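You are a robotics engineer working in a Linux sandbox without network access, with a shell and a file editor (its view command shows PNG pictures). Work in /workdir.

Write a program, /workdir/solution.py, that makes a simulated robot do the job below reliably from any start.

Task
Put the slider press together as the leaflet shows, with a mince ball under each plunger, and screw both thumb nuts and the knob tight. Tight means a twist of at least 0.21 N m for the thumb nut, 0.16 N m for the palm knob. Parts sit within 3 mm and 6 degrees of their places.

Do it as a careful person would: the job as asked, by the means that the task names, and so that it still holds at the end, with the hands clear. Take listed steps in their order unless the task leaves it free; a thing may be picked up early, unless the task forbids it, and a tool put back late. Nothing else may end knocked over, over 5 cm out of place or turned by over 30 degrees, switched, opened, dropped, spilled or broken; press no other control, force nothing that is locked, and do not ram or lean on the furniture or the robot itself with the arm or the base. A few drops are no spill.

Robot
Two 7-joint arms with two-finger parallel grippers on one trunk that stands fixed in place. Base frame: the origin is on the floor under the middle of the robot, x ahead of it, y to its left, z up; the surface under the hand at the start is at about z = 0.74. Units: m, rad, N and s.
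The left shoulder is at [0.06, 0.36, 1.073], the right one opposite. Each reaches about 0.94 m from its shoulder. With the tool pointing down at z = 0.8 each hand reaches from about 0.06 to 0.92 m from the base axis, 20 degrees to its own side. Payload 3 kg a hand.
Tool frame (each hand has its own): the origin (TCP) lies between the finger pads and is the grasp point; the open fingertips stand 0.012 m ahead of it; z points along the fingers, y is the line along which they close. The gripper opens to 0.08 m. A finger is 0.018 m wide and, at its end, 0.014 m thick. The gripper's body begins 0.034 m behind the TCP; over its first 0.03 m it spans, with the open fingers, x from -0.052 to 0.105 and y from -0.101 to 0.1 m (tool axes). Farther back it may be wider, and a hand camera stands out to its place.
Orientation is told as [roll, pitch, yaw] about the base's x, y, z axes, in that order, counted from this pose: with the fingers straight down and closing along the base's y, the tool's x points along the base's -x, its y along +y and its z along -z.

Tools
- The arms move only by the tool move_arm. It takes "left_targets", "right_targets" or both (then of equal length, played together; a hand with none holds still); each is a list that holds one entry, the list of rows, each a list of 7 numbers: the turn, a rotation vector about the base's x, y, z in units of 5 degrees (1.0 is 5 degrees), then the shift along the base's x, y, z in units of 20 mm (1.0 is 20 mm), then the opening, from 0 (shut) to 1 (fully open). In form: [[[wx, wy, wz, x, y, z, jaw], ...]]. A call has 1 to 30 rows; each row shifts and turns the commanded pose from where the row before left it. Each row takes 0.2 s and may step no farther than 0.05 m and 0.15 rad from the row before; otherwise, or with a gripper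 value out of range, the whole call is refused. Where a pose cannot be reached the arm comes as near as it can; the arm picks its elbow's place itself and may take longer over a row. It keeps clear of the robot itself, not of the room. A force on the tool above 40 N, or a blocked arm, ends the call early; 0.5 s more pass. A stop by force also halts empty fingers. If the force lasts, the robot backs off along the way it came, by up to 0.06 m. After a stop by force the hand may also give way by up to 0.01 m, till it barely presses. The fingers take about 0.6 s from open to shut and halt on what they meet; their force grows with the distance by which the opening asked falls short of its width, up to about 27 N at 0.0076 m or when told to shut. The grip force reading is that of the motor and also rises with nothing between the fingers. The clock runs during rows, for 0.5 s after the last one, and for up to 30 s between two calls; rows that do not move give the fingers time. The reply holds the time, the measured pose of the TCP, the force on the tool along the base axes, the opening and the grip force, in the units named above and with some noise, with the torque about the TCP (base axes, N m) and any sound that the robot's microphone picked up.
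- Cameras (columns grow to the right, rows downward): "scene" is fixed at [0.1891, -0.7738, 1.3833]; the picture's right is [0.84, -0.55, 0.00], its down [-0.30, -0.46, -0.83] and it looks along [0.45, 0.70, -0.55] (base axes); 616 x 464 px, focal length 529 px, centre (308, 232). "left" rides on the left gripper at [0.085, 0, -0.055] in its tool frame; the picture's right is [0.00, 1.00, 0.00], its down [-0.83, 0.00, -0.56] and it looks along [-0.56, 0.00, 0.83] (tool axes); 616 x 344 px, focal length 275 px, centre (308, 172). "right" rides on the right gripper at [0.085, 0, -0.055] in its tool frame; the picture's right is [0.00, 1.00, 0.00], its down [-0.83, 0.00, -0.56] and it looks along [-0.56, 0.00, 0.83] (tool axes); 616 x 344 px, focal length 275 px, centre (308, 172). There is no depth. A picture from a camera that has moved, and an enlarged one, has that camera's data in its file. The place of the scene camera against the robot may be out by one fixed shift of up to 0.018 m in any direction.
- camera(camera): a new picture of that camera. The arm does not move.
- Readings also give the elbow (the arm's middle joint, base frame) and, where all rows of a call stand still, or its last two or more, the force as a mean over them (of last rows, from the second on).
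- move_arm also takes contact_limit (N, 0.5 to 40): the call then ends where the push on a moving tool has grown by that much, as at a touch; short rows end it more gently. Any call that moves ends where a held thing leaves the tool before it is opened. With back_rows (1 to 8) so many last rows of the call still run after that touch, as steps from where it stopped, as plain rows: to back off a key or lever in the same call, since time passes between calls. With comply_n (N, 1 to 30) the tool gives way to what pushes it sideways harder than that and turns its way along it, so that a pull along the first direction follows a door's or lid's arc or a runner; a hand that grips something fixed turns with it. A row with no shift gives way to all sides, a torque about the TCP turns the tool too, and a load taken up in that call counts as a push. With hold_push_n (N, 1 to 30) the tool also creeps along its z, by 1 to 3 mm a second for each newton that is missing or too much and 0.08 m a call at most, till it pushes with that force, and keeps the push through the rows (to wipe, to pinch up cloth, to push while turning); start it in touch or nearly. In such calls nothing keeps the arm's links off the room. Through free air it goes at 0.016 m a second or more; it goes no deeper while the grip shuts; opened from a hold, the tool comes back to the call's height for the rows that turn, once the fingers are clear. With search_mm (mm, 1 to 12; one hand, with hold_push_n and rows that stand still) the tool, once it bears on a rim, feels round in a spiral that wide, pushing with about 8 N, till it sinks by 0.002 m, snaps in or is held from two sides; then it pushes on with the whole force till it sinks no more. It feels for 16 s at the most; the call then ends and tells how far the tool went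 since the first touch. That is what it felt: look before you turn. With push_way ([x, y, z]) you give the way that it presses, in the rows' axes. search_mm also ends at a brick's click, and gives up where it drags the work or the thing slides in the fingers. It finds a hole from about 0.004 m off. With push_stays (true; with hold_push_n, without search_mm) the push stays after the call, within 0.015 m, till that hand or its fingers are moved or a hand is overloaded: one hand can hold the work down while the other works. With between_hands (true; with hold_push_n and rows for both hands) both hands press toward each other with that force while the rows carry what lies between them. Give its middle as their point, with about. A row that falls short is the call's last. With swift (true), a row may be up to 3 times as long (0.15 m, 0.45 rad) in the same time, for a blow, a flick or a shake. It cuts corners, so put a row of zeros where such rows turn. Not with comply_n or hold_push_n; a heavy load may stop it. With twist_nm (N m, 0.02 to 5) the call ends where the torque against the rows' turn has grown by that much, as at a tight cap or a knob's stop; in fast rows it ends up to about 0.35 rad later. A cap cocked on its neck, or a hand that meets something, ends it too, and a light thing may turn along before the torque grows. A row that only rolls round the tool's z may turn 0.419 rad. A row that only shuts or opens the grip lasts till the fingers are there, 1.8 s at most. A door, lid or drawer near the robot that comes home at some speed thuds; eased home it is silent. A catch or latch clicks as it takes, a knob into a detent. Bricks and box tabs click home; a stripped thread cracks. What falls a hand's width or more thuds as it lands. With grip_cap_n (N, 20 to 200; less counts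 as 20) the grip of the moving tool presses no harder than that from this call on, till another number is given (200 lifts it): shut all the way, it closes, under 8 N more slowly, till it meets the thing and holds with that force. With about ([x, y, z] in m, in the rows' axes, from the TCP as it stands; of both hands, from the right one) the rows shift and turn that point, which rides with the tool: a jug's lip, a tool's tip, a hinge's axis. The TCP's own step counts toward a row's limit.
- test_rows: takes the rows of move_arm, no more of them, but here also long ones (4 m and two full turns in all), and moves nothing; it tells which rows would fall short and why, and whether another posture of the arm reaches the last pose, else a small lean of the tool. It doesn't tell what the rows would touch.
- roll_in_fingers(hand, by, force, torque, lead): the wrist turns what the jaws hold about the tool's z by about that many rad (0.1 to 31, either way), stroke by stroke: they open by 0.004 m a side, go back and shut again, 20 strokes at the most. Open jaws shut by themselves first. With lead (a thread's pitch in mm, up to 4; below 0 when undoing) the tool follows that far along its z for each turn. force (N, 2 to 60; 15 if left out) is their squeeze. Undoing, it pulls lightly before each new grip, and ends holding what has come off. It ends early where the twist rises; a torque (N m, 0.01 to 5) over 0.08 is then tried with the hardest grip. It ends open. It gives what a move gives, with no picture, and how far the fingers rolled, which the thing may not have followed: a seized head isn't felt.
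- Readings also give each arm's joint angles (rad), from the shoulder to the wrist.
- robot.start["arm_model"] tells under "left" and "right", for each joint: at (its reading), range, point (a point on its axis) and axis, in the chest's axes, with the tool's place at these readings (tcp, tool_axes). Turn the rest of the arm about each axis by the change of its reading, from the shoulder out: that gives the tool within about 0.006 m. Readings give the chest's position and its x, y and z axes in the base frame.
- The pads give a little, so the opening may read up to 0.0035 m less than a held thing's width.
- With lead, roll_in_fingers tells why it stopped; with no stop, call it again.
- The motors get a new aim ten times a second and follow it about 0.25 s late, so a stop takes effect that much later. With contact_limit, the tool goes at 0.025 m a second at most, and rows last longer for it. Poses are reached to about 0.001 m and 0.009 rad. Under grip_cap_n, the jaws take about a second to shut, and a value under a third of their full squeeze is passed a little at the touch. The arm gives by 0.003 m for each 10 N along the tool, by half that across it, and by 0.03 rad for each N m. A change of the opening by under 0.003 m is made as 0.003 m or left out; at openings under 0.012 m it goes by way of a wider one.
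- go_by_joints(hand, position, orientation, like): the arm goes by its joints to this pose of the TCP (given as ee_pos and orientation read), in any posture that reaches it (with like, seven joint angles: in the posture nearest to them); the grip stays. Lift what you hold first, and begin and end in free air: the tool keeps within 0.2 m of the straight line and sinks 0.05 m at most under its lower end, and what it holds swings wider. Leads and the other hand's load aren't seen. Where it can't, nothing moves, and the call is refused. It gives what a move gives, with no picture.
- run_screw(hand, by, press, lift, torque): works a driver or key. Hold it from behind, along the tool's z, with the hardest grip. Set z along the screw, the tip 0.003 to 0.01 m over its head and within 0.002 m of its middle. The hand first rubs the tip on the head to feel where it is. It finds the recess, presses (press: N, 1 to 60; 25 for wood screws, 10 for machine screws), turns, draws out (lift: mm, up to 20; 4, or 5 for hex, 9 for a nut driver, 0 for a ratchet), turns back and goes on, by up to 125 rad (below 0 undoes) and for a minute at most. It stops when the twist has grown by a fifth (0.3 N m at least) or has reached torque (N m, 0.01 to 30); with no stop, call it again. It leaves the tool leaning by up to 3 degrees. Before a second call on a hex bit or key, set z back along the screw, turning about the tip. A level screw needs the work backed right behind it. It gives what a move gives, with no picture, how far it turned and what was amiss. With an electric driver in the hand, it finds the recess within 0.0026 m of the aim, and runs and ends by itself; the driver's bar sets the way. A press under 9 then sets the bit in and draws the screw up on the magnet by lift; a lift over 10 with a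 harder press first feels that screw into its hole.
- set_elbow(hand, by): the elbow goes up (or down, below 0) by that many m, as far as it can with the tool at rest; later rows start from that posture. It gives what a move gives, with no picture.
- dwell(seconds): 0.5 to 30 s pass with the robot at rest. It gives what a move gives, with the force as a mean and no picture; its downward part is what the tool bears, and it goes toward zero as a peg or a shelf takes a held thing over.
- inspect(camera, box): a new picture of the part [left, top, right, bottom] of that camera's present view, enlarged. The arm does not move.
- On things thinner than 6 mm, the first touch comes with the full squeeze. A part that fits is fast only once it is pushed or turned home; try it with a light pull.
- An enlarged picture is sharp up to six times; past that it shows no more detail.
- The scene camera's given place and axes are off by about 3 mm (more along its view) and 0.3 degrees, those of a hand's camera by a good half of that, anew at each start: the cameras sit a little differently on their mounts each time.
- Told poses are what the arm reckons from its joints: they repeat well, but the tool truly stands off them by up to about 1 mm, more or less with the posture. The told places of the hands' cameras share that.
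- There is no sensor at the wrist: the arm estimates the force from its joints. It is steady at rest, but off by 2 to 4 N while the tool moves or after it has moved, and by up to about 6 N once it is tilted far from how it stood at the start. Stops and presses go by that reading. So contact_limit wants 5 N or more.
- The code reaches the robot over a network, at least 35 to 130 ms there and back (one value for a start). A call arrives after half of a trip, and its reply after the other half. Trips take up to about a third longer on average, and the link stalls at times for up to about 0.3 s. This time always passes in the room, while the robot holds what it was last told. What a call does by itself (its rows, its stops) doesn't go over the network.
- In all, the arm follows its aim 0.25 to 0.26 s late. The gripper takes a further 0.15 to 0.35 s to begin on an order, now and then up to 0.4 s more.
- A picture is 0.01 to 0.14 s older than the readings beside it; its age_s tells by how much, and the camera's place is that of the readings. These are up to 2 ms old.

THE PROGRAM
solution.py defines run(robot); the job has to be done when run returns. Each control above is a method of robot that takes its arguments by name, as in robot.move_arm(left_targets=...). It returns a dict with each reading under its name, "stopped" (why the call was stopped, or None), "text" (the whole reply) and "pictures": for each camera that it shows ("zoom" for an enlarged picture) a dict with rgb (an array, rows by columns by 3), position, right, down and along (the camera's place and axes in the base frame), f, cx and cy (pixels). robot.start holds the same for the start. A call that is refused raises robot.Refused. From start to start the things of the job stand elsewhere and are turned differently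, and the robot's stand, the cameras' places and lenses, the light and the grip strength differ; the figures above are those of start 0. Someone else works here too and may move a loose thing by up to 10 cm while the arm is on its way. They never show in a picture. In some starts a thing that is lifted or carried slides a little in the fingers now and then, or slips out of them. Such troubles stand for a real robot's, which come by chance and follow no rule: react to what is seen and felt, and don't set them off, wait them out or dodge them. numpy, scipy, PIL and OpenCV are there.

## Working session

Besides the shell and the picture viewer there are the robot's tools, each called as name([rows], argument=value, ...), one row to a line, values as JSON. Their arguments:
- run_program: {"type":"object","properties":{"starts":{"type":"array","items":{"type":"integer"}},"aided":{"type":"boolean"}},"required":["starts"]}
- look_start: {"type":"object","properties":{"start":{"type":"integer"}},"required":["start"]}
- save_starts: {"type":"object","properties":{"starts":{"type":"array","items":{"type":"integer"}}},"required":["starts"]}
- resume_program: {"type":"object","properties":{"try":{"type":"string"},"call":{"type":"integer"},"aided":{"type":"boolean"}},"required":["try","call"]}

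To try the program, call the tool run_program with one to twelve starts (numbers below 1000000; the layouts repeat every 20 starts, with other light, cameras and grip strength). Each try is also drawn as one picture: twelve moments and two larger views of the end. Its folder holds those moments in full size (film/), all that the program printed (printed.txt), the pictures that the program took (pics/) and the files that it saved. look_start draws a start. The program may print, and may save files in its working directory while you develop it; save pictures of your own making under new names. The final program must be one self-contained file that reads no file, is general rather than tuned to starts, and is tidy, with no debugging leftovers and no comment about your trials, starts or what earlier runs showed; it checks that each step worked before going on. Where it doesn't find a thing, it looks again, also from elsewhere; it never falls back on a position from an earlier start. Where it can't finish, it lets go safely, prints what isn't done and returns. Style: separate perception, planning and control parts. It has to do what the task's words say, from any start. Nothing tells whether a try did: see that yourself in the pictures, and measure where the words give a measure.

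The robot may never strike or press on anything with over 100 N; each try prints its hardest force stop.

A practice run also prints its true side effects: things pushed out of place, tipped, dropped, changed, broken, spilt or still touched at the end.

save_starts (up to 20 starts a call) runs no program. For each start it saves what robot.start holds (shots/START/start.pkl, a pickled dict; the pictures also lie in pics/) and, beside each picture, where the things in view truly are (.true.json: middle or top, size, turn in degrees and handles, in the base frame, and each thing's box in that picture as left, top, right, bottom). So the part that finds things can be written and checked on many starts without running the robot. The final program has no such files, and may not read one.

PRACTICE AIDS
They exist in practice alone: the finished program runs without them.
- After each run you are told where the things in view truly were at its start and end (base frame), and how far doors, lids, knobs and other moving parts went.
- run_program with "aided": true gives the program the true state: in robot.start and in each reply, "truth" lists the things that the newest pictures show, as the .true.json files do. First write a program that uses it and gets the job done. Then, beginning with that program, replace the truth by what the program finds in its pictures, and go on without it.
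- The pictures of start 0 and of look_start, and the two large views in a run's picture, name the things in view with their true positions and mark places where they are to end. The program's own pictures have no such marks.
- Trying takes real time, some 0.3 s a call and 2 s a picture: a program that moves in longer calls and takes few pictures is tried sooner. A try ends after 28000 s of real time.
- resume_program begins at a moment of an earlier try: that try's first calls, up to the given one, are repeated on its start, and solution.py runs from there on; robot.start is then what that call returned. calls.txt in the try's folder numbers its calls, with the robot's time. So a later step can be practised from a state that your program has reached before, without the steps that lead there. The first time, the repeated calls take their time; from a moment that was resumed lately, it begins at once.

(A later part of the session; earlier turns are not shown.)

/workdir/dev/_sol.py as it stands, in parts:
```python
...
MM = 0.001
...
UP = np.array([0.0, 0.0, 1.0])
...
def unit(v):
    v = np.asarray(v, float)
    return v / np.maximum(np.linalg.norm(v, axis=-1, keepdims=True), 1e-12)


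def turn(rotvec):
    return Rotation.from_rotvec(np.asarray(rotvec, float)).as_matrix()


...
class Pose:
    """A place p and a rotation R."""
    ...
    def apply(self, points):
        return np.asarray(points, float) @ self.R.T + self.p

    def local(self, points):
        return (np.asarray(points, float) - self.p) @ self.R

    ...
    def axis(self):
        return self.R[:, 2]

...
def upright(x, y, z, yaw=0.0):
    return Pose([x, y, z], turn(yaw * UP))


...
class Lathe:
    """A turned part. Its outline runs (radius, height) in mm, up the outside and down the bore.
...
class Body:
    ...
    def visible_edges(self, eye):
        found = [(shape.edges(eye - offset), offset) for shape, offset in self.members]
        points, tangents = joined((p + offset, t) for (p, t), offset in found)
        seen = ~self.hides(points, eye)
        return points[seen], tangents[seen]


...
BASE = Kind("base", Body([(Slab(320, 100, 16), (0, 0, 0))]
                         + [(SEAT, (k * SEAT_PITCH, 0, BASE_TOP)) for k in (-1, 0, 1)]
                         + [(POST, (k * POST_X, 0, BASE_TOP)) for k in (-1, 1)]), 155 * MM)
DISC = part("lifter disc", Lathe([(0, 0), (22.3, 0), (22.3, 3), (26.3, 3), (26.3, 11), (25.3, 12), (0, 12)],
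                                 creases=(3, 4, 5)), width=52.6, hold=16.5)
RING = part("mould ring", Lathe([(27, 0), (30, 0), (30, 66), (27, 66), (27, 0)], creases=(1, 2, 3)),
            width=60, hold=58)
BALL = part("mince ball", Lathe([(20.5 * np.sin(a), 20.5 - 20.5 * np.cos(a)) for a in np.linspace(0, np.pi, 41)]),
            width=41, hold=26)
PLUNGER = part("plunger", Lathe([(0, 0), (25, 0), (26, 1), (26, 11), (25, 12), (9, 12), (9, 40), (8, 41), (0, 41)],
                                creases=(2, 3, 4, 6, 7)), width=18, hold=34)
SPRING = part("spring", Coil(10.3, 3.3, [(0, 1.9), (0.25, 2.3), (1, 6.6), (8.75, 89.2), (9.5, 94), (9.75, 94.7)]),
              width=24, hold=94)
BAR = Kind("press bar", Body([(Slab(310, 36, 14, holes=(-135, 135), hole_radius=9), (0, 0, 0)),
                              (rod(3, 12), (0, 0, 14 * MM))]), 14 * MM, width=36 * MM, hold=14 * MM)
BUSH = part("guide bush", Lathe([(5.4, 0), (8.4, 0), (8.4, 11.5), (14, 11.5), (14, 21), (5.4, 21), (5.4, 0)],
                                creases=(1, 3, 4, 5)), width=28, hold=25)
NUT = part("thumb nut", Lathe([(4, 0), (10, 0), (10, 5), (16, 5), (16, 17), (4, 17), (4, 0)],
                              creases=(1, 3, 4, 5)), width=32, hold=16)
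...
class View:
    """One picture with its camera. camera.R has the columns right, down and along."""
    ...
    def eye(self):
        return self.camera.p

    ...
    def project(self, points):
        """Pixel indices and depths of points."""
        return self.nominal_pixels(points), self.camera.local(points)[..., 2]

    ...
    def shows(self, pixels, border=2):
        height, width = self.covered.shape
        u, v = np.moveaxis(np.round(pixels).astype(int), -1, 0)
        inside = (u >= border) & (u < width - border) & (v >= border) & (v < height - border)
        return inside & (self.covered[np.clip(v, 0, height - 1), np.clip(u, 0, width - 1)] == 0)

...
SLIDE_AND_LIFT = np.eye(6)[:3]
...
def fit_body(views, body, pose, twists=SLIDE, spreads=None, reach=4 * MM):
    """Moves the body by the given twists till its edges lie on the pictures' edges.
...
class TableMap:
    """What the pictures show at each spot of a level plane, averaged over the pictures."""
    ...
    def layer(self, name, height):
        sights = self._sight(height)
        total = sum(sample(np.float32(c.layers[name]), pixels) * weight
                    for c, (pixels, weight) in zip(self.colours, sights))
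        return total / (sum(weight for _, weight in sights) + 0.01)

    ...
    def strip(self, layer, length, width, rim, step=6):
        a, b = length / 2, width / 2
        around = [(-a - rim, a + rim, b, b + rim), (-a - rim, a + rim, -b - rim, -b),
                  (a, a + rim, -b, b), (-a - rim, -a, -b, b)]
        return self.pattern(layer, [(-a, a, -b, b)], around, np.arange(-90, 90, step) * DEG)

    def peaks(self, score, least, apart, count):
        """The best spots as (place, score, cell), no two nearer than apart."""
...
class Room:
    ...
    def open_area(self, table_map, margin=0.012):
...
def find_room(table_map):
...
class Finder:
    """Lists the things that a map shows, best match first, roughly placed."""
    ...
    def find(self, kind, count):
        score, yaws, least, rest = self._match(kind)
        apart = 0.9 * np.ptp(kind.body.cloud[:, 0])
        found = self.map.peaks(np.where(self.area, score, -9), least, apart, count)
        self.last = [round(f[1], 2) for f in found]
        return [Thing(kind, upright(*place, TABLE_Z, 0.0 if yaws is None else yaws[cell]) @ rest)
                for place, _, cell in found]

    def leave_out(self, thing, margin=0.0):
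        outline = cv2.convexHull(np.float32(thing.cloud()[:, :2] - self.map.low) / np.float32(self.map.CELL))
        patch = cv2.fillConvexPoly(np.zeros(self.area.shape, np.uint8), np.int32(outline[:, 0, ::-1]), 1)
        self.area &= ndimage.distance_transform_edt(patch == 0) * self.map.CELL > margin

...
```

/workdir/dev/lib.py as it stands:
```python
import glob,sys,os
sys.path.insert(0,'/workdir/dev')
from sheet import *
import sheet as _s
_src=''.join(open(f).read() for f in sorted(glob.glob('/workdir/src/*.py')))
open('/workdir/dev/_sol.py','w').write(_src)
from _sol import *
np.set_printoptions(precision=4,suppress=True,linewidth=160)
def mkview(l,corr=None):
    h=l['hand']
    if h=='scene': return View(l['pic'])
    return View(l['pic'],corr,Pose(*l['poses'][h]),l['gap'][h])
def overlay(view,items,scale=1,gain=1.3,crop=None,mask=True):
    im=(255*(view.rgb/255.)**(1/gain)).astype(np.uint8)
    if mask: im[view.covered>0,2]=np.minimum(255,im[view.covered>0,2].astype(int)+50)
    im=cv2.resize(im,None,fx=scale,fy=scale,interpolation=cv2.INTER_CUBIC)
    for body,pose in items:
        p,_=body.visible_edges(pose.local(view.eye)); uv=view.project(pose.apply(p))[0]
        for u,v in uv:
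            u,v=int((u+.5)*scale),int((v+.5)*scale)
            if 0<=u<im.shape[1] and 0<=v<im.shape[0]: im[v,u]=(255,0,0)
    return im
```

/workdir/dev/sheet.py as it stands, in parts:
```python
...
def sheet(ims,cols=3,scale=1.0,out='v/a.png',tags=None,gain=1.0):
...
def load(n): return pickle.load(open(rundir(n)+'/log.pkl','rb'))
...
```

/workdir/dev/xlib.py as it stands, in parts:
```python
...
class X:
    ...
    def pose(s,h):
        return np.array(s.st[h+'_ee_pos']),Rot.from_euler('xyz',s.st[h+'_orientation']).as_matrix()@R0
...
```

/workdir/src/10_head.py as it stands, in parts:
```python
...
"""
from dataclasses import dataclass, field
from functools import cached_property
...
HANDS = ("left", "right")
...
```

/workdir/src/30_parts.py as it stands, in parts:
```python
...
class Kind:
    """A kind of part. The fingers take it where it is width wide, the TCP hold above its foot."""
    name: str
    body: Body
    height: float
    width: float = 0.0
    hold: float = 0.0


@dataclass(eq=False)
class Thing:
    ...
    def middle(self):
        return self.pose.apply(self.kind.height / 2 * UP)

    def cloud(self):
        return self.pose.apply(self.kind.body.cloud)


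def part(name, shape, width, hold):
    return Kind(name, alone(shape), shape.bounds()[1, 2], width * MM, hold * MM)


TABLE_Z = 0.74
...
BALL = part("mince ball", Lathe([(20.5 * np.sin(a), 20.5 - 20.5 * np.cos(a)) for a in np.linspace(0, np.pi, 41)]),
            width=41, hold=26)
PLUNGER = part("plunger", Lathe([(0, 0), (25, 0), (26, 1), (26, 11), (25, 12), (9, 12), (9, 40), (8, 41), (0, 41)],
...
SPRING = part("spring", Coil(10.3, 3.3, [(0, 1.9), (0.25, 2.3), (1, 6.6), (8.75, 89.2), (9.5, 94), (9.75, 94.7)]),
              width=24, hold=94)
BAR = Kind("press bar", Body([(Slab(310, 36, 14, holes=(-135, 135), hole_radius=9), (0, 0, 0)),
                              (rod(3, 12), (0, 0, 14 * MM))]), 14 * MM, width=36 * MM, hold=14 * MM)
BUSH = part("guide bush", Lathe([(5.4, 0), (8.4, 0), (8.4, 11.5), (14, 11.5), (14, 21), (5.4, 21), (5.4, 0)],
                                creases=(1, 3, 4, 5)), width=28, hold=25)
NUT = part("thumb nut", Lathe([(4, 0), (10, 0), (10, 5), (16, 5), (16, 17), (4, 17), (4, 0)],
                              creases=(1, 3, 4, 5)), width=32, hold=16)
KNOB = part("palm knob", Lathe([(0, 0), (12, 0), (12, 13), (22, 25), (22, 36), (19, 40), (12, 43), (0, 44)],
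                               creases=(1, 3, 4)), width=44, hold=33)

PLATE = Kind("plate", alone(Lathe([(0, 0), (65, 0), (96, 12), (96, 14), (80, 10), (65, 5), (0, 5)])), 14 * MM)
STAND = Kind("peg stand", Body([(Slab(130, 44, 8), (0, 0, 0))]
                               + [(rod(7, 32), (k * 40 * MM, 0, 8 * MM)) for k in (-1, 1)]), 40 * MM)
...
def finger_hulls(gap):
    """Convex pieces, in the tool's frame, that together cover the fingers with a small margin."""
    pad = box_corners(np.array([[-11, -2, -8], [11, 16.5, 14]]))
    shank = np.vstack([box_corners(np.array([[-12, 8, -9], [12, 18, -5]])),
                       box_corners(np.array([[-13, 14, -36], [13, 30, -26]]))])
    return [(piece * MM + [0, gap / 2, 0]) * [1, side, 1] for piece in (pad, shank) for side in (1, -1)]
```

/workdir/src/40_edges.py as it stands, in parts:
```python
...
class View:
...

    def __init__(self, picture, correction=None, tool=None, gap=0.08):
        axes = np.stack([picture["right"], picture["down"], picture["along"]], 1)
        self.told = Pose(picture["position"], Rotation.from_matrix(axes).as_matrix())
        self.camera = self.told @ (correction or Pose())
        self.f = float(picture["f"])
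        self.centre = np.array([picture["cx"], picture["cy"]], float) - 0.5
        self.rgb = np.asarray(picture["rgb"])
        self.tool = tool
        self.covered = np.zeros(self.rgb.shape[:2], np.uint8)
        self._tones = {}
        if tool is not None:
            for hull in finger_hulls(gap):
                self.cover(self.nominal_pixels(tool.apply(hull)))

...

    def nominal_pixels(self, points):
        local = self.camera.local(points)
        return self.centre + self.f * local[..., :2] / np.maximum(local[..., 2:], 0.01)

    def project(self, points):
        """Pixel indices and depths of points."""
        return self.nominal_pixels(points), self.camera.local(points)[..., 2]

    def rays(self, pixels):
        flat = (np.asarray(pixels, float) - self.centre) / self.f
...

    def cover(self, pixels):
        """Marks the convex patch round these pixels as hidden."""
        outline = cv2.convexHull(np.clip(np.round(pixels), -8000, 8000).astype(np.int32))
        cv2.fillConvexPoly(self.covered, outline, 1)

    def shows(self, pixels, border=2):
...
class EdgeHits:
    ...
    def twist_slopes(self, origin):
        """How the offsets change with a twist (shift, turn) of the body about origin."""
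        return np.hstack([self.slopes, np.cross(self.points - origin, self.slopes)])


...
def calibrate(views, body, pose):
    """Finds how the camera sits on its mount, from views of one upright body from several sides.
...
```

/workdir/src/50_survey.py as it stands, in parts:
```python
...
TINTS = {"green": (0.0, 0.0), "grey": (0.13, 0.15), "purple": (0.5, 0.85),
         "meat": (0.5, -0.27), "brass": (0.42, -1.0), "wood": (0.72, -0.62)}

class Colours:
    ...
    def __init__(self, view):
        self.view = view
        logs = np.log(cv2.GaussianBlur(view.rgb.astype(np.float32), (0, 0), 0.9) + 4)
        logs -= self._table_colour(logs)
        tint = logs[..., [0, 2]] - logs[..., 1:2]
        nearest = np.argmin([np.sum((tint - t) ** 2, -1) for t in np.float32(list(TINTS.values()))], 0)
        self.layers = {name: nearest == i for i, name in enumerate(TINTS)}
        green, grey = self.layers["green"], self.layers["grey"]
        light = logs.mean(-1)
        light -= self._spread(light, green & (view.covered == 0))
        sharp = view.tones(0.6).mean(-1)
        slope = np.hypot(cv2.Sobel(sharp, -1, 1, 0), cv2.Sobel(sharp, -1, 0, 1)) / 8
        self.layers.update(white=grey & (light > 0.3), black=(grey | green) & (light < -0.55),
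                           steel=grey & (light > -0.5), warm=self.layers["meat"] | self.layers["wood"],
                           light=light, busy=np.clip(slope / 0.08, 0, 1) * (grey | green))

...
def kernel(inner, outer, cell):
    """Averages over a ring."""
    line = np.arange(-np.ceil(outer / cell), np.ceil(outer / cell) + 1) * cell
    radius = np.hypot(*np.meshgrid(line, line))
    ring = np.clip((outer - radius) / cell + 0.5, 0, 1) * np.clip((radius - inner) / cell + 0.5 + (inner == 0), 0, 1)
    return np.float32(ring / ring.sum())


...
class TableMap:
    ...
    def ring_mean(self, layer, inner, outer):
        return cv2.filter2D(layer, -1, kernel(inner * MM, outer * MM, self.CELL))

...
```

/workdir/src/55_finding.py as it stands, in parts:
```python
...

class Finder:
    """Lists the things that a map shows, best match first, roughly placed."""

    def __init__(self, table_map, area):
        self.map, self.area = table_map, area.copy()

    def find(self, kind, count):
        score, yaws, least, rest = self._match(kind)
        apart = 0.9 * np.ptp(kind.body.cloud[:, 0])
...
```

```bash
cd /workdir; cat > dev/t.py <<'E'
from lib import *
import time
for s in range(12):
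    L=load(f'5:{s}'); V=[mkview(l) for l in L if l['tag']=='survey']
    M=TableMap(V); room=find_room(M); F=Finder(M,room.open_area(M)); o=f'{s} '
    for k,n in [(BASE,1),(BAR,1),(DISC,3),(PLUNGER,3),(RING,3),(BUSH,2),(BALL,4)]:
        for t in F.find(k,n): F.leave_out(t,0.012)
    F.find(NUT,3); o+=f'nut{F.last}'
    T=F.find(SPRING,3); sc=F.last
    for t,q in zip(T,sc):
        vs=sorted([v for v in V if v.shows(v.project(t.middle)[0],30)],key=lambda v:np.linalg.norm(v.eye-t.middle))[:4]
        t0=time.time(); f=max((fit_body(vs,SPRING.body,t.pose@upright(0,0,0,a),np.eye(6)[[0,1,5]],[.05,.05,.6],reach=0.005) for a in np.arange(4)*np.pi/2),key=lambda f:f.support)
        o+=f' | {t.pose.p[:2]} {q} {f.support:.2f}'
    b=M.layer('busy',0.013); sl,yl=M.strip(b,96,22,10,10); o+=' lying '+' '.join(f'{p[0]}{p[1]:.2f}' for p in M.peaks(np.where(F.area,sl,-9),.1,.06,2))
    print(o)
E
python3 dev/t.py
```

```text
0 nut[0.83, 0.82, 0.6] | [ 0.636 -0.392] 0.51 0.75 | [ 0.756 -0.442] 0.45 0.76 | [ 0.736 -0.434] 0.25 0.48 lying [ 0.458 -0.356]0.35 [ 0.546 -0.356]0.35
1 nut[0.79, 0.77, 0.5] | [ 0.634 -0.574] 0.42 0.71 | [ 0.622 -0.556] 0.25 0.43 | [ 0.638 -0.366] 0.22 0.34 lying [ 0.694 -0.362]0.41 [ 0.498 -0.36 ]0.36
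2 nut[0.87, 0.85, 0.55] | [ 0.704 -0.462] 0.4 0.54 | [ 0.686 -0.26 ] 0.33 0.56 | [ 0.686 -0.45 ] 0.19 0.25 lying [ 0.456 -0.35 ]0.33 [ 0.4   -0.376]0.31
3 nut[0.89, 0.61, 0.55] | [ 0.748 -0.184] 0.37 0.65 | [ 0.738 -0.134] 0.34 0.61 | [ 0.73  -0.172] 0.23 0.44 lying [ 0.602 -0.26 ]0.36 [ 0.476 -0.322]0.35
4 nut[0.92, 0.89, 0.38] | [ 0.874 -0.408] 0.42 0.71 | [ 0.728 -0.182] 0.42 0.70 | [ 0.852 -0.406] 0.3 0.47 lying [ 0.606 -0.362]0.36 [ 0.514 -0.366]0.36
5 nut[0.8, 0.76, 0.49] | [ 0.826 -0.372] 0.43 0.65 | [ 0.726 -0.178] 0.41 0.65 | [ 0.706 -0.17 ] 0.17 0.36 lying [ 0.86  -0.366]0.34 [ 0.514 -0.274]0.33
6 nut[0.87, 0.75, 0.34] | [ 0.814 -0.212] 0.43 0.62 | [ 0.69  -0.084] 0.42 0.62 | [ 0.346 -0.196] 0.18 0.20 lying [ 0.552 -0.178]0.36 [ 0.48 -0.19]0.35
7 nut[0.83, 0.81, 0.51] | [ 0.76  -0.284] 0.39 0.64 | [ 0.55  -0.358] 0.22 0.30 | [ 0.58 -0.36] 0.18 0.31 lying [ 0.458 -0.272]0.36 [ 0.586 -0.354]0.31
8 nut[0.88, 0.86, 0.67] | [ 0.73  -0.366] 0.4 0.51 | [ 0.794 -0.424] 0.35 0.49 | [ 0.816 -0.426] 0.33 0.44 lying [ 0.546 -0.352]0.39 [ 0.448 -0.342]0.36
9 nut[0.84, 0.82, 0.53] | [ 0.71  -0.284] 0.44 0.76 | [ 0.708 -0.09 ] 0.37 0.73 | [0.312 0.012] 0.19 0.19 lying [ 0.502 -0.294]0.36 [ 0.43  -0.286]0.33
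10 nut[0.77, 0.77, 0.42] | [ 0.422 -0.534] 0.37 0.64 | [ 0.58 -0.28] 0.36 0.59 | [ 0.264 -0.168] 0.22 0.23 lying [ 0.966 -0.752]0.38 [ 0.376 -0.31 ]0.33
11 nut[0.8, 0.75, 0.52] | [ 0.692 -0.352] 0.46 0.72 | [ 0.33 -0.23] 0.45 0.66 | [ 0.326 -0.208] 0.27 0.49 lying [ 0.51 -0.32]0.34 [ 0.428 -0.316]0.32
```

```bash
cd /workdir; cat > dev/t.py <<'E'
from lib import *
ims=[];tags=[]
for s in (0,3,8,9):
    L=load(f'5:{s}'); V=[mkview(l) for l in L if l['tag']=='survey']
    M=TableMap(V); room=find_room(M); F=Finder(M,room.open_area(M))
    for k,n in [(BASE,1),(BAR,1),(DISC,3),(PLUNGER,3),(RING,3),(BUSH,2),(BALL,4)]:
        for t in F.find(k,n): F.leave_out(t,0.012)
    T=F.find(NUT,3)
    for t,q in zip(T,F.last):
        vs=sorted([v for v in V if v.shows(v.project(t.middle)[0],40)],key=lambda v:np.linalg.norm(v.eye-t.middle))[:4]
        f=fit_body(vs,NUT.body,t.pose,reach=0.005)
        u,v=vs[0].project(t.middle)[0].astype(int); ims.append(cv2.resize(vs[0].rgb[v-40:v+40,u-40:u+40],None,fx=2,fy=2)); tags.append(f'{s} {q} {f.support:.2f}')
sheet(ims,6,1,tags=tags,gain=1.3)
E
python3 dev/t.py
```

```text
Traceback (most recent call last):
  File "/workdir/dev/t.py", line 11, in <module>
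    f=fit_body(vs,NUT.body,t.pose,reach=0.005)
  File "/workdir/dev/_sol.py", line 546, in fit_body
    slopes = np.vstack([h.twist_slopes(pose.p) for h in hits]) @ twists.T
             ~~~~~~~~~^^^^^^^^^^^^^^^^^^^^^^^^^^^^^^^^^^^^^^^^
ValueError: need at least one array to concatenate
```

View /workdir/v/a.png

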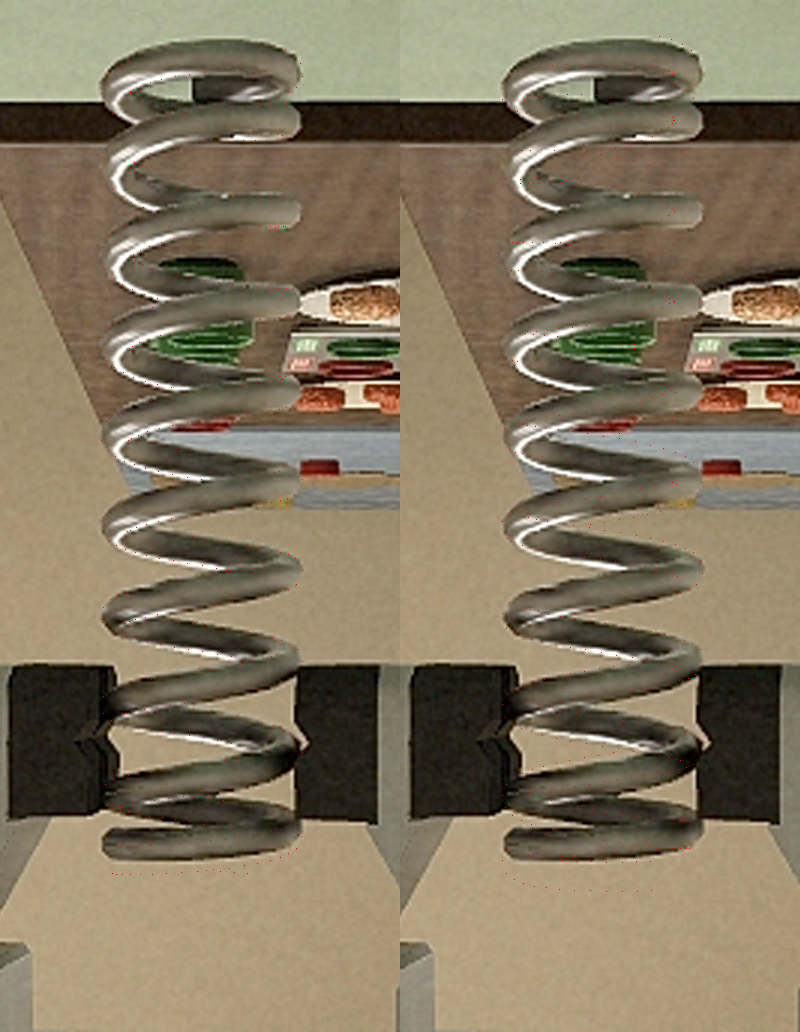

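```bash
cd /workdir; python3 - <<'E'
p='src/40_edges.py'; s=open(p).read()
s=s.replace("slopes = np.vstack([h.twist_slopes(pose.p) for h in hits]) @ twists.T\n        if len","slopes = np.vstack([np.zeros((0, 6))] + [h.twist_slopes(pose.p) for h in hits]) @ twists.T\n        if len")
open(p,'w').write(s)
E
cat > dev/t.py <<'E'
from lib import *
for s in range(12):
    L=load(f'5:{s}'); V=[mkview(l) for l in L if l['tag']=='survey']
    M=TableMap(V); room=find_room(M); F=Finder(M,room.open_area(M))
    for k,n in [(BASE,1),(BAR,1),(DISC,3),(PLUNGER,3),(RING,3),(BUSH,2),(BALL,4)]:
        for t in F.find(k,n): F.leave_out(t,0.012)
    T=F.find(NUT,3); o=f'{s}'
    for t,q in zip(T,F.last):
        vs=sorted([v for v in V if v.shows(v.project(t.middle)[0],10)],key=lambda v:np.linalg.norm(v.eye-t.middle))[:4]
        f=fit_body(vs,NUT.body,t.pose,reach=0.005); o+=f' | {t.pose.p[:2]} {q} {f.support:.2f} n{len(vs)}'
    print(o)
E
python3 dev/t.py
```

```text
0 | [0.378 0.028] 0.83 0.94 n4 | [0.37  0.094] 0.82 0.92 n4 | [ 0.972 -0.754] 0.6 0.32 n1
1 | [0.408 0.05 ] 0.79 0.67 n4 | [0.344 0.052] 0.77 0.62 n3 | [ 0.306 -0.794] 0.5 0.21 n1
2 | [0.344 0.064] 0.87 0.87 n3 | [ 0.316 -0.068] 0.85 0.70 n3 | [ 0.308 -0.794] 0.55 0.22 n1
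3 | [ 0.452 -0.108] 0.89 0.59 n4 | [ 0.388 -0.252] 0.61 0.76 n4 | [ 1.01 -0.7 ] 0.55 0.27 n1
4 | [ 0.436 -0.12 ] 0.92 0.83 n4 | [ 0.426 -0.536] 0.89 0.97 n3 | [0.774 0.362] 0.38 0.30 n4
5 | [0.448 0.184] 0.8 0.89 n4 | [ 0.38 -0.09] 0.76 0.62 n4 | [ 1.002 -0.696] 0.49 0.27 n1
6 | [ 0.358 -0.22 ] 0.87 0.91 n4 | [0.372 0.032] 0.75 0.62 n4 | [0.764 0.312] 0.34 0.29 n4
7 | [0.51  0.136] 0.83 0.75 n4 | [0.36 0.13] 0.81 0.65 n4 | [ 1.002 -0.7  ] 0.51 0.22 n1
8 | [0.358 0.018] 0.88 0.66 n4 | [ 0.712 -0.018] 0.86 0.63 n4 | [ 0.972 -0.748] 0.67 0.28 n1
9 | [ 0.318 -0.018] 0.84 0.77 n3 | [ 0.624 -0.058] 0.82 0.81 n4 | [ 0.906 -0.702] 0.53 0.34 n1
10 | [ 0.282 -0.252] 0.77 0.63 n3 | [ 0.264 -0.19 ] 0.77 0.62 n3 | [ 0.852 -0.752] 0.42 0.27 n1
11 | [ 0.322 -0.046] 0.8 0.69 n3 | [ 0.348 -0.122] 0.75 0.64 n3 | [ 0.934 -0.754] 0.52 0.29 n1
```

```bash
cd /workdir
python3 - <<'E'
p='src/55_finding.py'; s=open(p).read()
s=s[:s.index('class Finder')]+'''def turning(axis, about, pose):
    """The twist that turns the pose about a line through the point."""
    return np.concatenate([np.cross(axis, pose.p - about), axis])


def fit_part(views, thing, reach, lift=1.5 * MM, any_spin=False):
    """Fits a thing that rests on something; lift is how well its height is known."""
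    kind, pose = thing.kind, thing.pose
    twists, spreads = list(SLIDE_AND_LIFT), [0.05, 0.05, lift]
    lying = abs(pose.axis[2]) < 0.9
    if lying or not kind.round:
        twists.append(turning(UP, thing.middle, pose))
        spreads.append(0.2)
    if lying:
        twists.append(turning(unit(np.cross(UP, pose.axis)), thing.middle, pose))
        spreads.append(0.1)
    if kind is SPRING:
        twists.append(turning(pose.axis, pose.p, pose))
        spreads.append(0.6)
    spins = np.arange(4) * np.pi / 2 if kind is SPRING and any_spin else [0.0]
    return max((fit_body(views, kind.body, pose @ upright(0, 0, 0, spin), twists, spreads, reach)
                for spin in spins), key=lambda fit: fit.support)


class Finder:
    """Lists the things that a map shows: colours suggest them and their edges bear them out."""
    LEAST_SUPPORT = 0.42

    def __init__(self, views, room=None):
        self.views, self.map = views, TableMap(views)
        self.room = room or find_room(self.map)
        self.area = self.room.open_area(self.map)

    def leave_out(self, thing, margin=0.010):
        outline = cv2.convexHull(np.float32((thing.cloud()[:, :2] - self.map.low) / self.map.CELL))
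        patch = cv2.fillConvexPoly(np.zeros(self.area.shape, np.uint8), np.int32(outline[:, 0, ::-1]), 1)
        self.area &= ndimage.distance_transform_edt(patch == 0) * self.map.CELL > margin

    def prop(self, kind):
        return list(self._suggestions(kind, 1))

    def find(self, kind, count):
        found = []
        for thing in self._suggestions(kind, count + 2) if count else ():
            if any(np.linalg.norm(other.middle - thing.middle) < 0.02 for other in found):
                continue
            views = sorted((v for v in self.views if v.shows(v.project(thing.middle)[0], 10)),
                           key=lambda v: np.linalg.norm(v.eye - thing.middle))
            fit = fit_part(views[:4], thing, 5 * MM, lift=3 * MM, any_spin=True)
            if fit.support > self.LEAST_SUPPORT:
                found.append(Thing(kind, fit.pose))
                self.leave_out(found[-1])
            if len(found) == count:
                break
        return found

    def _suggestions(self, kind, count):
        for score, yaws, least, rest in self._cues(kind):
            apart = max(0.04, 0.9 * np.ptp(kind.body.cloud[:, 0]))
            for place, _, cell in self.map.peaks(np.where(self.area, score, -9), least, apart, count):
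                yield Thing(kind, upright(*place, TABLE_Z, 0.0 if yaws is None else yaws[cell]) @ rest)

    def _cues(self, kind):
        """For each way that the kind may rest: scores, directions, the least score, the pose."""
        m, standing = self.map, Pose()
        if kind is BASE:
            yield *m.strip(m.layer("black", 0.016), 320, 100, 15), 0.3, standing
        elif kind is BAR:
            yield *m.strip(m.layer("steel", 0.014), 310, 36, 12, step=3), 0.45, standing
        elif kind is STAND:
            yield *m.strip(m.layer("warm", 0.008), 130, 44, 12), 0.55, standing
        elif kind is PLATE:
            yield m.spot("steel", 12, (0, 90), (100, 115)), None, 0.6, standing
        elif kind is DISC:
            yield m.spot("white", 12, (0, 24), (30, 38)), None, 0.6, standing
        elif kind is PLUNGER:
            yield m.spot("purple", 12, (0, 24), (31, 38)), None, 0.4, standing
        elif kind is BALL:
            yield m.spot("warm", 22, (0, 18), (28, 36)), None, 0.6, standing
        elif kind is KNOB:
            spot, light = m.spot("warm", 28, (0, 19), (29, 37)), m.ring_mean(m.layer("light", 0.028), 0, 14)
            yield np.where(spot > 0.75, spot - light, 0), None, 0.95, standing
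        elif kind is BUSH:
            yield m.spot("brass", 21, (5, 13), (19, 25)), None, 0.3, standing
        elif kind is NUT:
            yield m.spot("black", 17, (0, 15), (21, 28)), None, 0.4, standing
        elif kind is RING:
            steel, light = m.layer("steel", 0.066), m.layer("light", 0.066)
            rim = m.ring_mean(steel, 27.5, 29.5) - m.ring_mean(steel, 33, 37)
            hollow = m.ring_mean(light, 27.5, 29.5) - m.ring_mean(light, 18, 24)
            yield np.minimum(rim, 1.5 * hollow), None, 0.3, standing
        elif kind is SPRING:
            yield np.min([m.spot("busy", z, (0, 12), (18, 30)) for z in (20, 40, 60, 80, 92)], 0), None, 0.2, standing
            busy = m.ring_mean(m.layer("busy", 0.015), 0, 4)
            solid = cv2.erode(busy, np.uint8(kernel(0, 6 * MM, m.CELL) > 0))
            yield *m.strip(solid, 86, 12, 14, step=6), 0.12, Pose([-0.048, 0, 0.0135], turn([0, np.pi / 2, 0]))


def find_all(finder, wanted):
    """The loose parts, as many of each kind as wanted."""
    order = (BAR, DISC, PLUNGER, RING, BUSH, KNOB, BALL, NUT, SPRING)
    return [thing for kind in order for thing in finder.find(kind, wanted.get(kind, 0))]
'''
open(p,'w').write(s)
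p='src/30_parts.py'; s=open(p).read()
s=s.replace('''    hold: float = 0.0
''','''    hold: float = 0.0
    round: bool = False
''').replace("width * MM, hold * MM)","width * MM, hold * MM, round=True)")
s=s.replace("width=24, hold=94)","width=24, hold=99)").replace("width=41, hold=26)","width=41, hold=27)")
s=s.replace('''PLATE = Kind(''','''PARTS = {DISC: 3, RING: 3, BALL: 3, PLUNGER: 3, SPRING: 2, BAR: 1, BUSH: 2, NUT: 2, KNOB: 1}

PLATE = Kind(''')
open(p,'w').write(s)
p='src/50_survey.py'; s=open(p).read()
s=s.replace('''"meat": (0.5, -0.27), "brass": (0.42, -1.0), "wood": (0.72, -0.62)}''','''"warm": (0.55, -0.33), "brass": (0.42, -1.0), "wood": (0.72, -0.62)}''').replace('warm=self.layers["meat"] | self.layers["wood"]','warm=self.layers["warm"] | self.layers["wood"]')
open(p,'w').write(s)
E
cat > dev/sv2.py <<'E'
from lib import *
import time,json,_sol
fp=_sol.fit_part; log=[]
def spy(v,t,*a,**k):
    f=fp(v,t,*a,**k); log.append((t.kind.name.split()[-1],round(f.support,2))); return f
_sol.fit_part=spy
run=sys.argv[2] if len(sys.argv)>2 else '5'
for s in eval(sys.argv[1]):
    L=load(f'{run}:{s}'); t0=time.time(); log.clear()
    F=Finder([mkview(l) for l in L if l['tag']=='survey'])
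    T=F.find(BASE,1)+find_all(F,PARTS)
    tr=[t for l in L for t in (l['truth'] or [])]+json.load(open(f'/workdir/shots/{s}/pics/000_scene.true.json'))['things']
    err=max(min(np.linalg.norm(t.middle[:2]-u['centre'][:2]) for t in T if t.kind.name.split()[-1]==u['name'].split()[-1]) for u in tr)
    d={}
    for k,v in log: d.setdefault(k,[]).append(v)
    print(s,len(T),'err %.4f'%err,str(d).replace("'",'').replace(' ','').replace('0.','.'),[(t.middle,t.pose.axis) for t in T if t.pose.tilt>.3],round(time.time()-t0))
E
python3 dev/sv2.py "range(12)"
```

```text
0 21 err 0.0050 {base:[.88],bar:[.93],disc:[.89,.87,.83],plunger:[.81,.82,.82],ring:[.8,.79,.74],bush:[.83,.87],knob:[.73],ball:[.71,.67,.74],nut:[.94,.92],spring:[.75,.76]} [] 10
1 21 err 0.0044 {base:[.81],bar:[.6],disc:[.58,.74,.71],plunger:[.75,.6,.67],ring:[.61,.54,.7],bush:[.59,.66],knob:[.64],ball:[.61,.66,.69],nut:[.67,.65],spring:[.71,.35,.45]} [] 10
2 21 err 0.0029 {base:[.54],bar:[.69],disc:[.84,.82,.8],plunger:[.78,.76,.68],ring:[.7,.68,.68],bush:[.57,.7],knob:[.62],ball:[.71,.79,.68],nut:[.83,.7],spring:[.54,.55]} [] 10
3 21 err 0.0032 {base:[.67],bar:[.6],disc:[.79,.78,.75],plunger:[.72,.78,.78],ring:[.7,.59,.63],bush:[.72,.54],knob:[.72],ball:[.59,.75,.75],nut:[.72,.91],spring:[.65,.63]} [] 10
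4 21 err 0.1803 {base:[.8],bar:[.76],disc:[.56,.61,.7],plunger:[.7,.68,.74],ring:[.61,.48,.7],bush:[.81,.87],knob:[.41,.52],ball:[.56,.81,.71],nut:[.86,.97],spring:[.64,.71]} [] 10
5 21 err 0.0042 {base:[.73],bar:[.75],disc:[.81,.79,.79],plunger:[.76,.77,.83],ring:[.7,.75,.63],bush:[.78,.59],knob:[.65],ball:[.63,.86,.8],nut:[.95,.62],spring:[.65,.65]} [] 10
6 21 err 0.0040 {base:[.61],bar:[.59],disc:[.83,.76,.71],plunger:[.72,.68,.74],ring:[.62,.65,.61],bush:[.6,.72],knob:[.59],ball:[.63,.6,.61],nut:[.91,.61],spring:[.61,.61]} [] 10
7 20 err 0.0062 {base:[.63],bar:[.58],disc:[.84,.83,.83],plunger:[.56,.74,.8],ring:[.74,.63,.59],bush:[.84,.58],knob:[.38,.38,.4],ball:[.74,.54,.78],nut:[.77,.62],spring:[.64,.31,.51]} [(array([ 0.5891, -0.3575,  0.754 ]), array([0.9989, 0.0054, 0.0466]))] 12
8 21 err 0.0019 {base:[.49],bar:[.68],disc:[.76,.75,.72],plunger:[.69,.7,.71],ring:[.56,.6,.59],bush:[.79,.64],knob:[.64],ball:[.74,.58,.82],nut:[.73,.64],spring:[.54,.5]} [] 10
9 21 err 0.0047 {base:[.62],bar:[.85],disc:[.84,.83,.83],plunger:[.75,.77,.76],ring:[.65,.75,.75],bush:[.71,.87],knob:[.68],ball:[.68,.73,.85],nut:[.94,.93],spring:[.76,.72]} [] 10
10 21 err 0.0059 {base:[.52],bar:[.49],disc:[.72,.63,.58],plunger:[.65,.61,.69],ring:[.51,.54,.48],bush:[.58,.56],knob:[.5],ball:[.64,.59,.79],nut:[.71,.66],spring:[.64,.6]} [] 10
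11 21 err 0.0042 {base:[.73],bar:[.75],disc:[.76,.75,.69],plunger:[.74,.6,.72],ring:[.72,.59,.58],bush:[.77,.59],knob:[.83],ball:[.74,.68,.79],nut:[.7,.75],spring:[.72,.65]} [] 10
```

```bash
cd /workdir; cat > dev/t.py <<'E'
from lib import *
L=load(4); out=[]; tags=[]
for i,k,zg in [(14,KNOB,26),(10,NUT,14),(12,BUSH,22),(8,PLUNGER,32),(1,DISC,14),(6,RING,55)]:
    l=L[i]; v=View(l['pic']); o='left' if l['hand']=='right' else 'right'; tool=Pose(*l['poses'][o])
    f=fit_body([v],k.body,upright(*(tool.p-[0,0,zg*MM])),np.eye(6)[[0,2,1]],[.05,.05,.003],reach=.004)
    im=cv2.resize((255*(v.rgb/255.)**(1/1.5)).astype(np.uint8),None,fx=1,fy=1)
    p,_=k.body.visible_edges(f.pose.local(v.eye))
    for u,w in v.project(f.pose.apply(p))[0]: cv2.circle(im,(int(round(u)),int(round(w))),1,(255,0,0),-1)
    out.append(im[:,100:516]); tags.append(f'{f.support:.2f}')
sheet(out,3,1.1,tags=tags)
E
python3 dev/t.py
```

```text
(no output)
```

View /workdir/v/a.png

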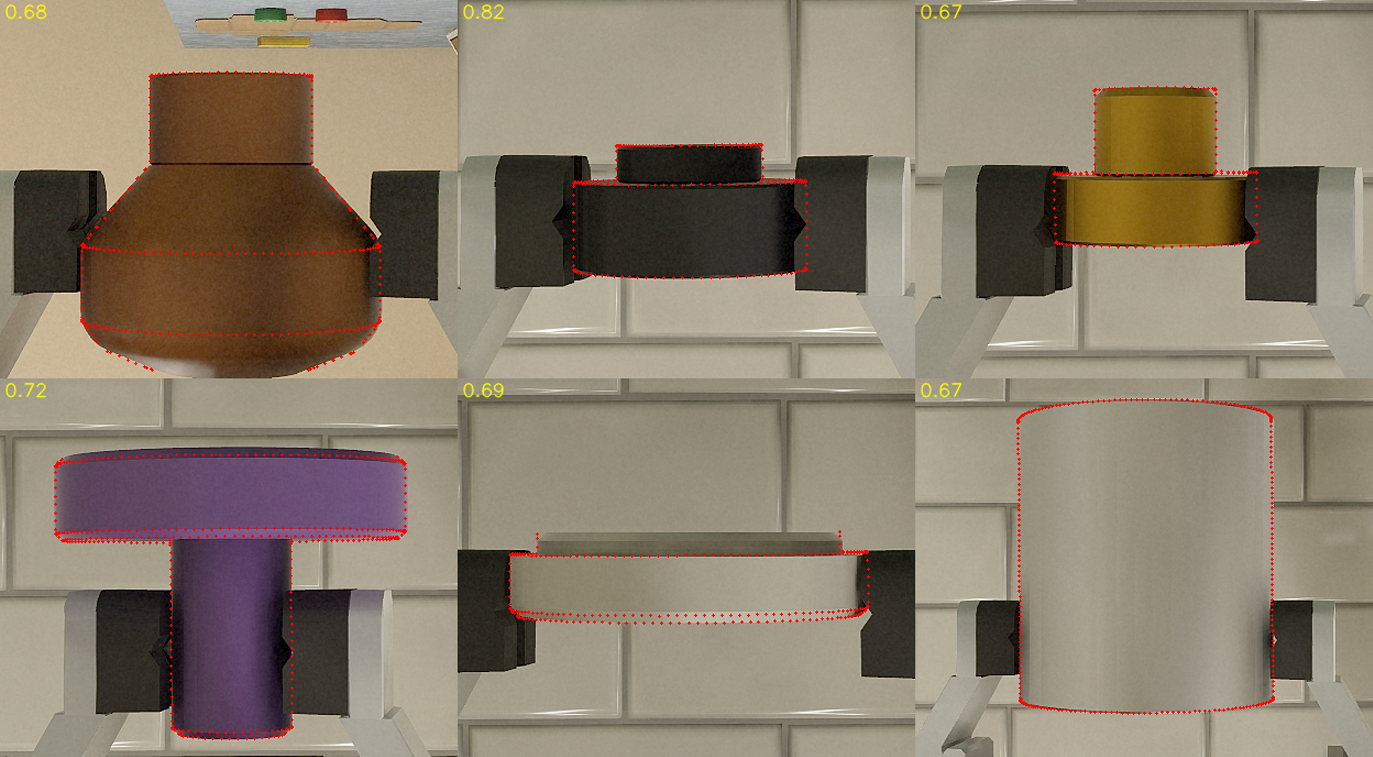

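```bash
cd /workdir; python3 - <<'E'
p='src/30_parts.py'; s=open(p).read()
s=s.replace('''(22, 36), (19, 40), (12, 43), (0, 44)],
                               creases=(1, 3, 4))''','''(22, 36), (20.8, 38.4),
                                (18.3, 40.2), (12, 42.6), (0, 44)], creases=(1,))''')
s=s.replace('''Lathe([(5.4, 0), (8.4, 0), (8.4, 11.5), (14, 11.5), (14, 21), (5.4, 21), (5.4, 0)],
                                creases=(1, 3, 4, 5))''','''Lathe([(5.4, 0), (7.4, 0), (8.4, 1), (8.4, 11.7), (14, 11.7), (14, 21), (5.4, 21), (5.4, 0)],
                                creases=(2, 4, 5, 6))''')
open(p,'w').write(s)
p='src/40_edges.py'; s=open(p).read()
s=s.replace('def __init__(self, picture, correction=None, tool=None, gap=0.08):','def __init__(self, picture, hand, tool, gap, correction):')
s=s.replace("self.told @ (correction or Pose())","self.told @ correction").replace("        self.tool = tool\n","        self.hand, self.tool = hand, tool\n")
s=s.replace('''        if tool is not None:
            for hull in finger_hulls(gap):
                self.cover(self.nominal_pixels(tool.apply(hull)))''','''        for hull in finger_hulls(gap):
            self.cover(tool.apply(hull))''')
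s=s.replace('''    def nominal_pixels(self, points):
        local = self.camera.local(points)
        return self.centre + self.f * local[..., :2] / np.maximum(local[..., 2:], 0.01)

    def project(self, points):
        """Pixel indices and depths of points."""
        return self.nominal_pixels(points), self.camera.local(points)[..., 2]
''','''    def project(self, points):
        """Pixel indices and depths of points."""
        local = self.camera.local(points)
        return self.centre + self.f * local[..., :2] / np.maximum(local[..., 2:], 0.01), local[..., 2]
''')
s=s.replace('''    def cover(self, pixels):
        """Marks the convex patch round these pixels as hidden."""
        outline = cv2.convexHull(np.clip(np.round(pixels), -8000, 8000).astype(np.int32))
        cv2.fillConvexPoly(self.covered, outline, 1)
''','''    def cover(self, points):
        """Marks what lies behind the convex hull of these points as hidden."""
        outline = cv2.convexHull(np.clip(np.round(self.project(points)[0]), -8000, 8000).astype(np.int32))
        cv2.fillConvexPoly(self.covered, outline, 1)

    def behind(self, thing):
        """The same view with the thing in the way."""
        view = copy.copy(self)
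        view.covered = self.covered.copy()
        for shape, offset in thing.kind.body.members:
            points = thing.pose.apply(shape.cloud() + offset)
            points = points[self.project(points)[1] > 0.01]
            view.cover(points + 1.5 * MM * unit(points - thing.middle))
        return view
''')
open(p,'w').write(s)
p='src/10_head.py'; s=open(p).read()
s=s.replace("from dataclasses","import copy\nfrom dataclasses"); open(p,'w').write(s)
p='src/55_finding.py'; s=open(p).read()
i=s.index('    def find(self'); j=s.index('    def _suggestions')
s=s[:i]+'''    def find(self, kind, count):
        if count == 0:
            return []
        fits = [self._fit(thing) for thing in self._suggestions(kind, count + (kind in (NUT, SPRING)))]
        found = []
        for fit in sorted(fits, key=lambda fit: -fit.support):
            thing = Thing(kind, fit.pose)
            distinct = all(np.linalg.norm(other.middle - thing.middle) > 0.022 for other in found)
            if fit.support > self.LEAST_SUPPORT and distinct and len(found) < count:
                found.append(thing)
                self.leave_out(thing)
        return found

    def _fit(self, thing):
        views = sorted((v for v in self.views if v.shows(v.project(thing.middle)[0], 10)),
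                       key=lambda v: np.linalg.norm(v.eye - thing.middle))
        views = [v for v in views if v.hand == views[0].hand][:3]
        return fit_part(views, thing, 5 * MM, lift=3 * MM, any_spin=True)

'''+s[j:]
s=s.replace("LEAST_SUPPORT = 0.42","LEAST_SUPPORT = 0.4")
open(p,'w').write(s)
p='dev/lib.py'; s=open(p).read()
s=s.replace("""    if h=='scene': return View(l['pic'])
    return View(l['pic'],corr,Pose(*l['poses'][h]),l['gap'][h])""","""    return View(l['pic'],h,Pose(*l['poses'][h]),l['gap'][h],corr or Pose())""")
open(p,'w').write(s)
p='dev/sv2.py'; s=open(p).read()
s=s.replace("    F=Finder([mkview(l) for l in L if l['tag']=='survey'])","""    F=Finder([mkview(l) for l in L if l['tag']=='survey']); b=F.find(BASE,1)[0]
    C={h:calibrate([mkview(l) for l in L if l['tag']=='calib' and l['hand']==h],BASE.body,b.pose)[0] for h in HANDS}; log.clear()
    F=Finder([mkview(l,C[l['hand']]) for l in L if l['tag']=='survey'],F.room)""")
open(p,'w').write(s)
E
python3 dev/sv2.py "[1,4,7,8,10]"
```

```text
1 21 err 0.0034 {base:[.9],bar:[.81],disc:[.75,.86,.81],plunger:[.77,.71,.83],ring:[.73,.63,.55],bush:[.73,.8],knob:[.63],ball:[.73,.65,.74],nut:[.83,.77,.2],spring:[.73,.37,.45,.69,.41,.5]} [(array([ 0.6918, -0.3626,  0.7542]), array([ 0.9994,  0.0323, -0.0119]))] 13
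4 20 err 0.2126 {base:[.89],bar:[.95],disc:[.83,.7,.71],plunger:[.66,.73,.73],ring:[.6,.49,.77],bush:[.75,.86],knob:[.39],ball:[.82,.49,.82],nut:[.94,.97],spring:[.72,.74,.61,.63,.46]} [] 13
7 21 err 0.0025 {base:[.77],bar:[.83],disc:[.83,.84,.84],plunger:[.77,.76,.81],ring:[.78,.75,.65],bush:[.84,.83],knob:[.47],ball:[.78,.67,.73],nut:[.92,.93,.2],spring:[.66,.53,.14,.23]} [(array([ 0.5857, -0.3558,  0.7553]), array([ 0.9998, -0.0196,  0.0026]))] 13
8 21 err 0.0023 {base:[.47],bar:[.67],disc:[.78,.77,.73],plunger:[.73,.76,.78],ring:[.56,.58,.56],bush:[.79,.76],knob:[.85],ball:[.77,.54,.84],nut:[.84,.73,.28],spring:[.54,.52,.39,.32,.14]} [] 14
10 21 err 0.0036 {base:[.52],bar:[.74],disc:[.74,.72,.77],plunger:[.66,.71,.68],ring:[.63,.52,.51],bush:[.66,.6],knob:[.59],ball:[.75,.62,.75],nut:[.84,.82,.33],spring:[.61,.64,.25,.26,.37,.35]} [] 13
```

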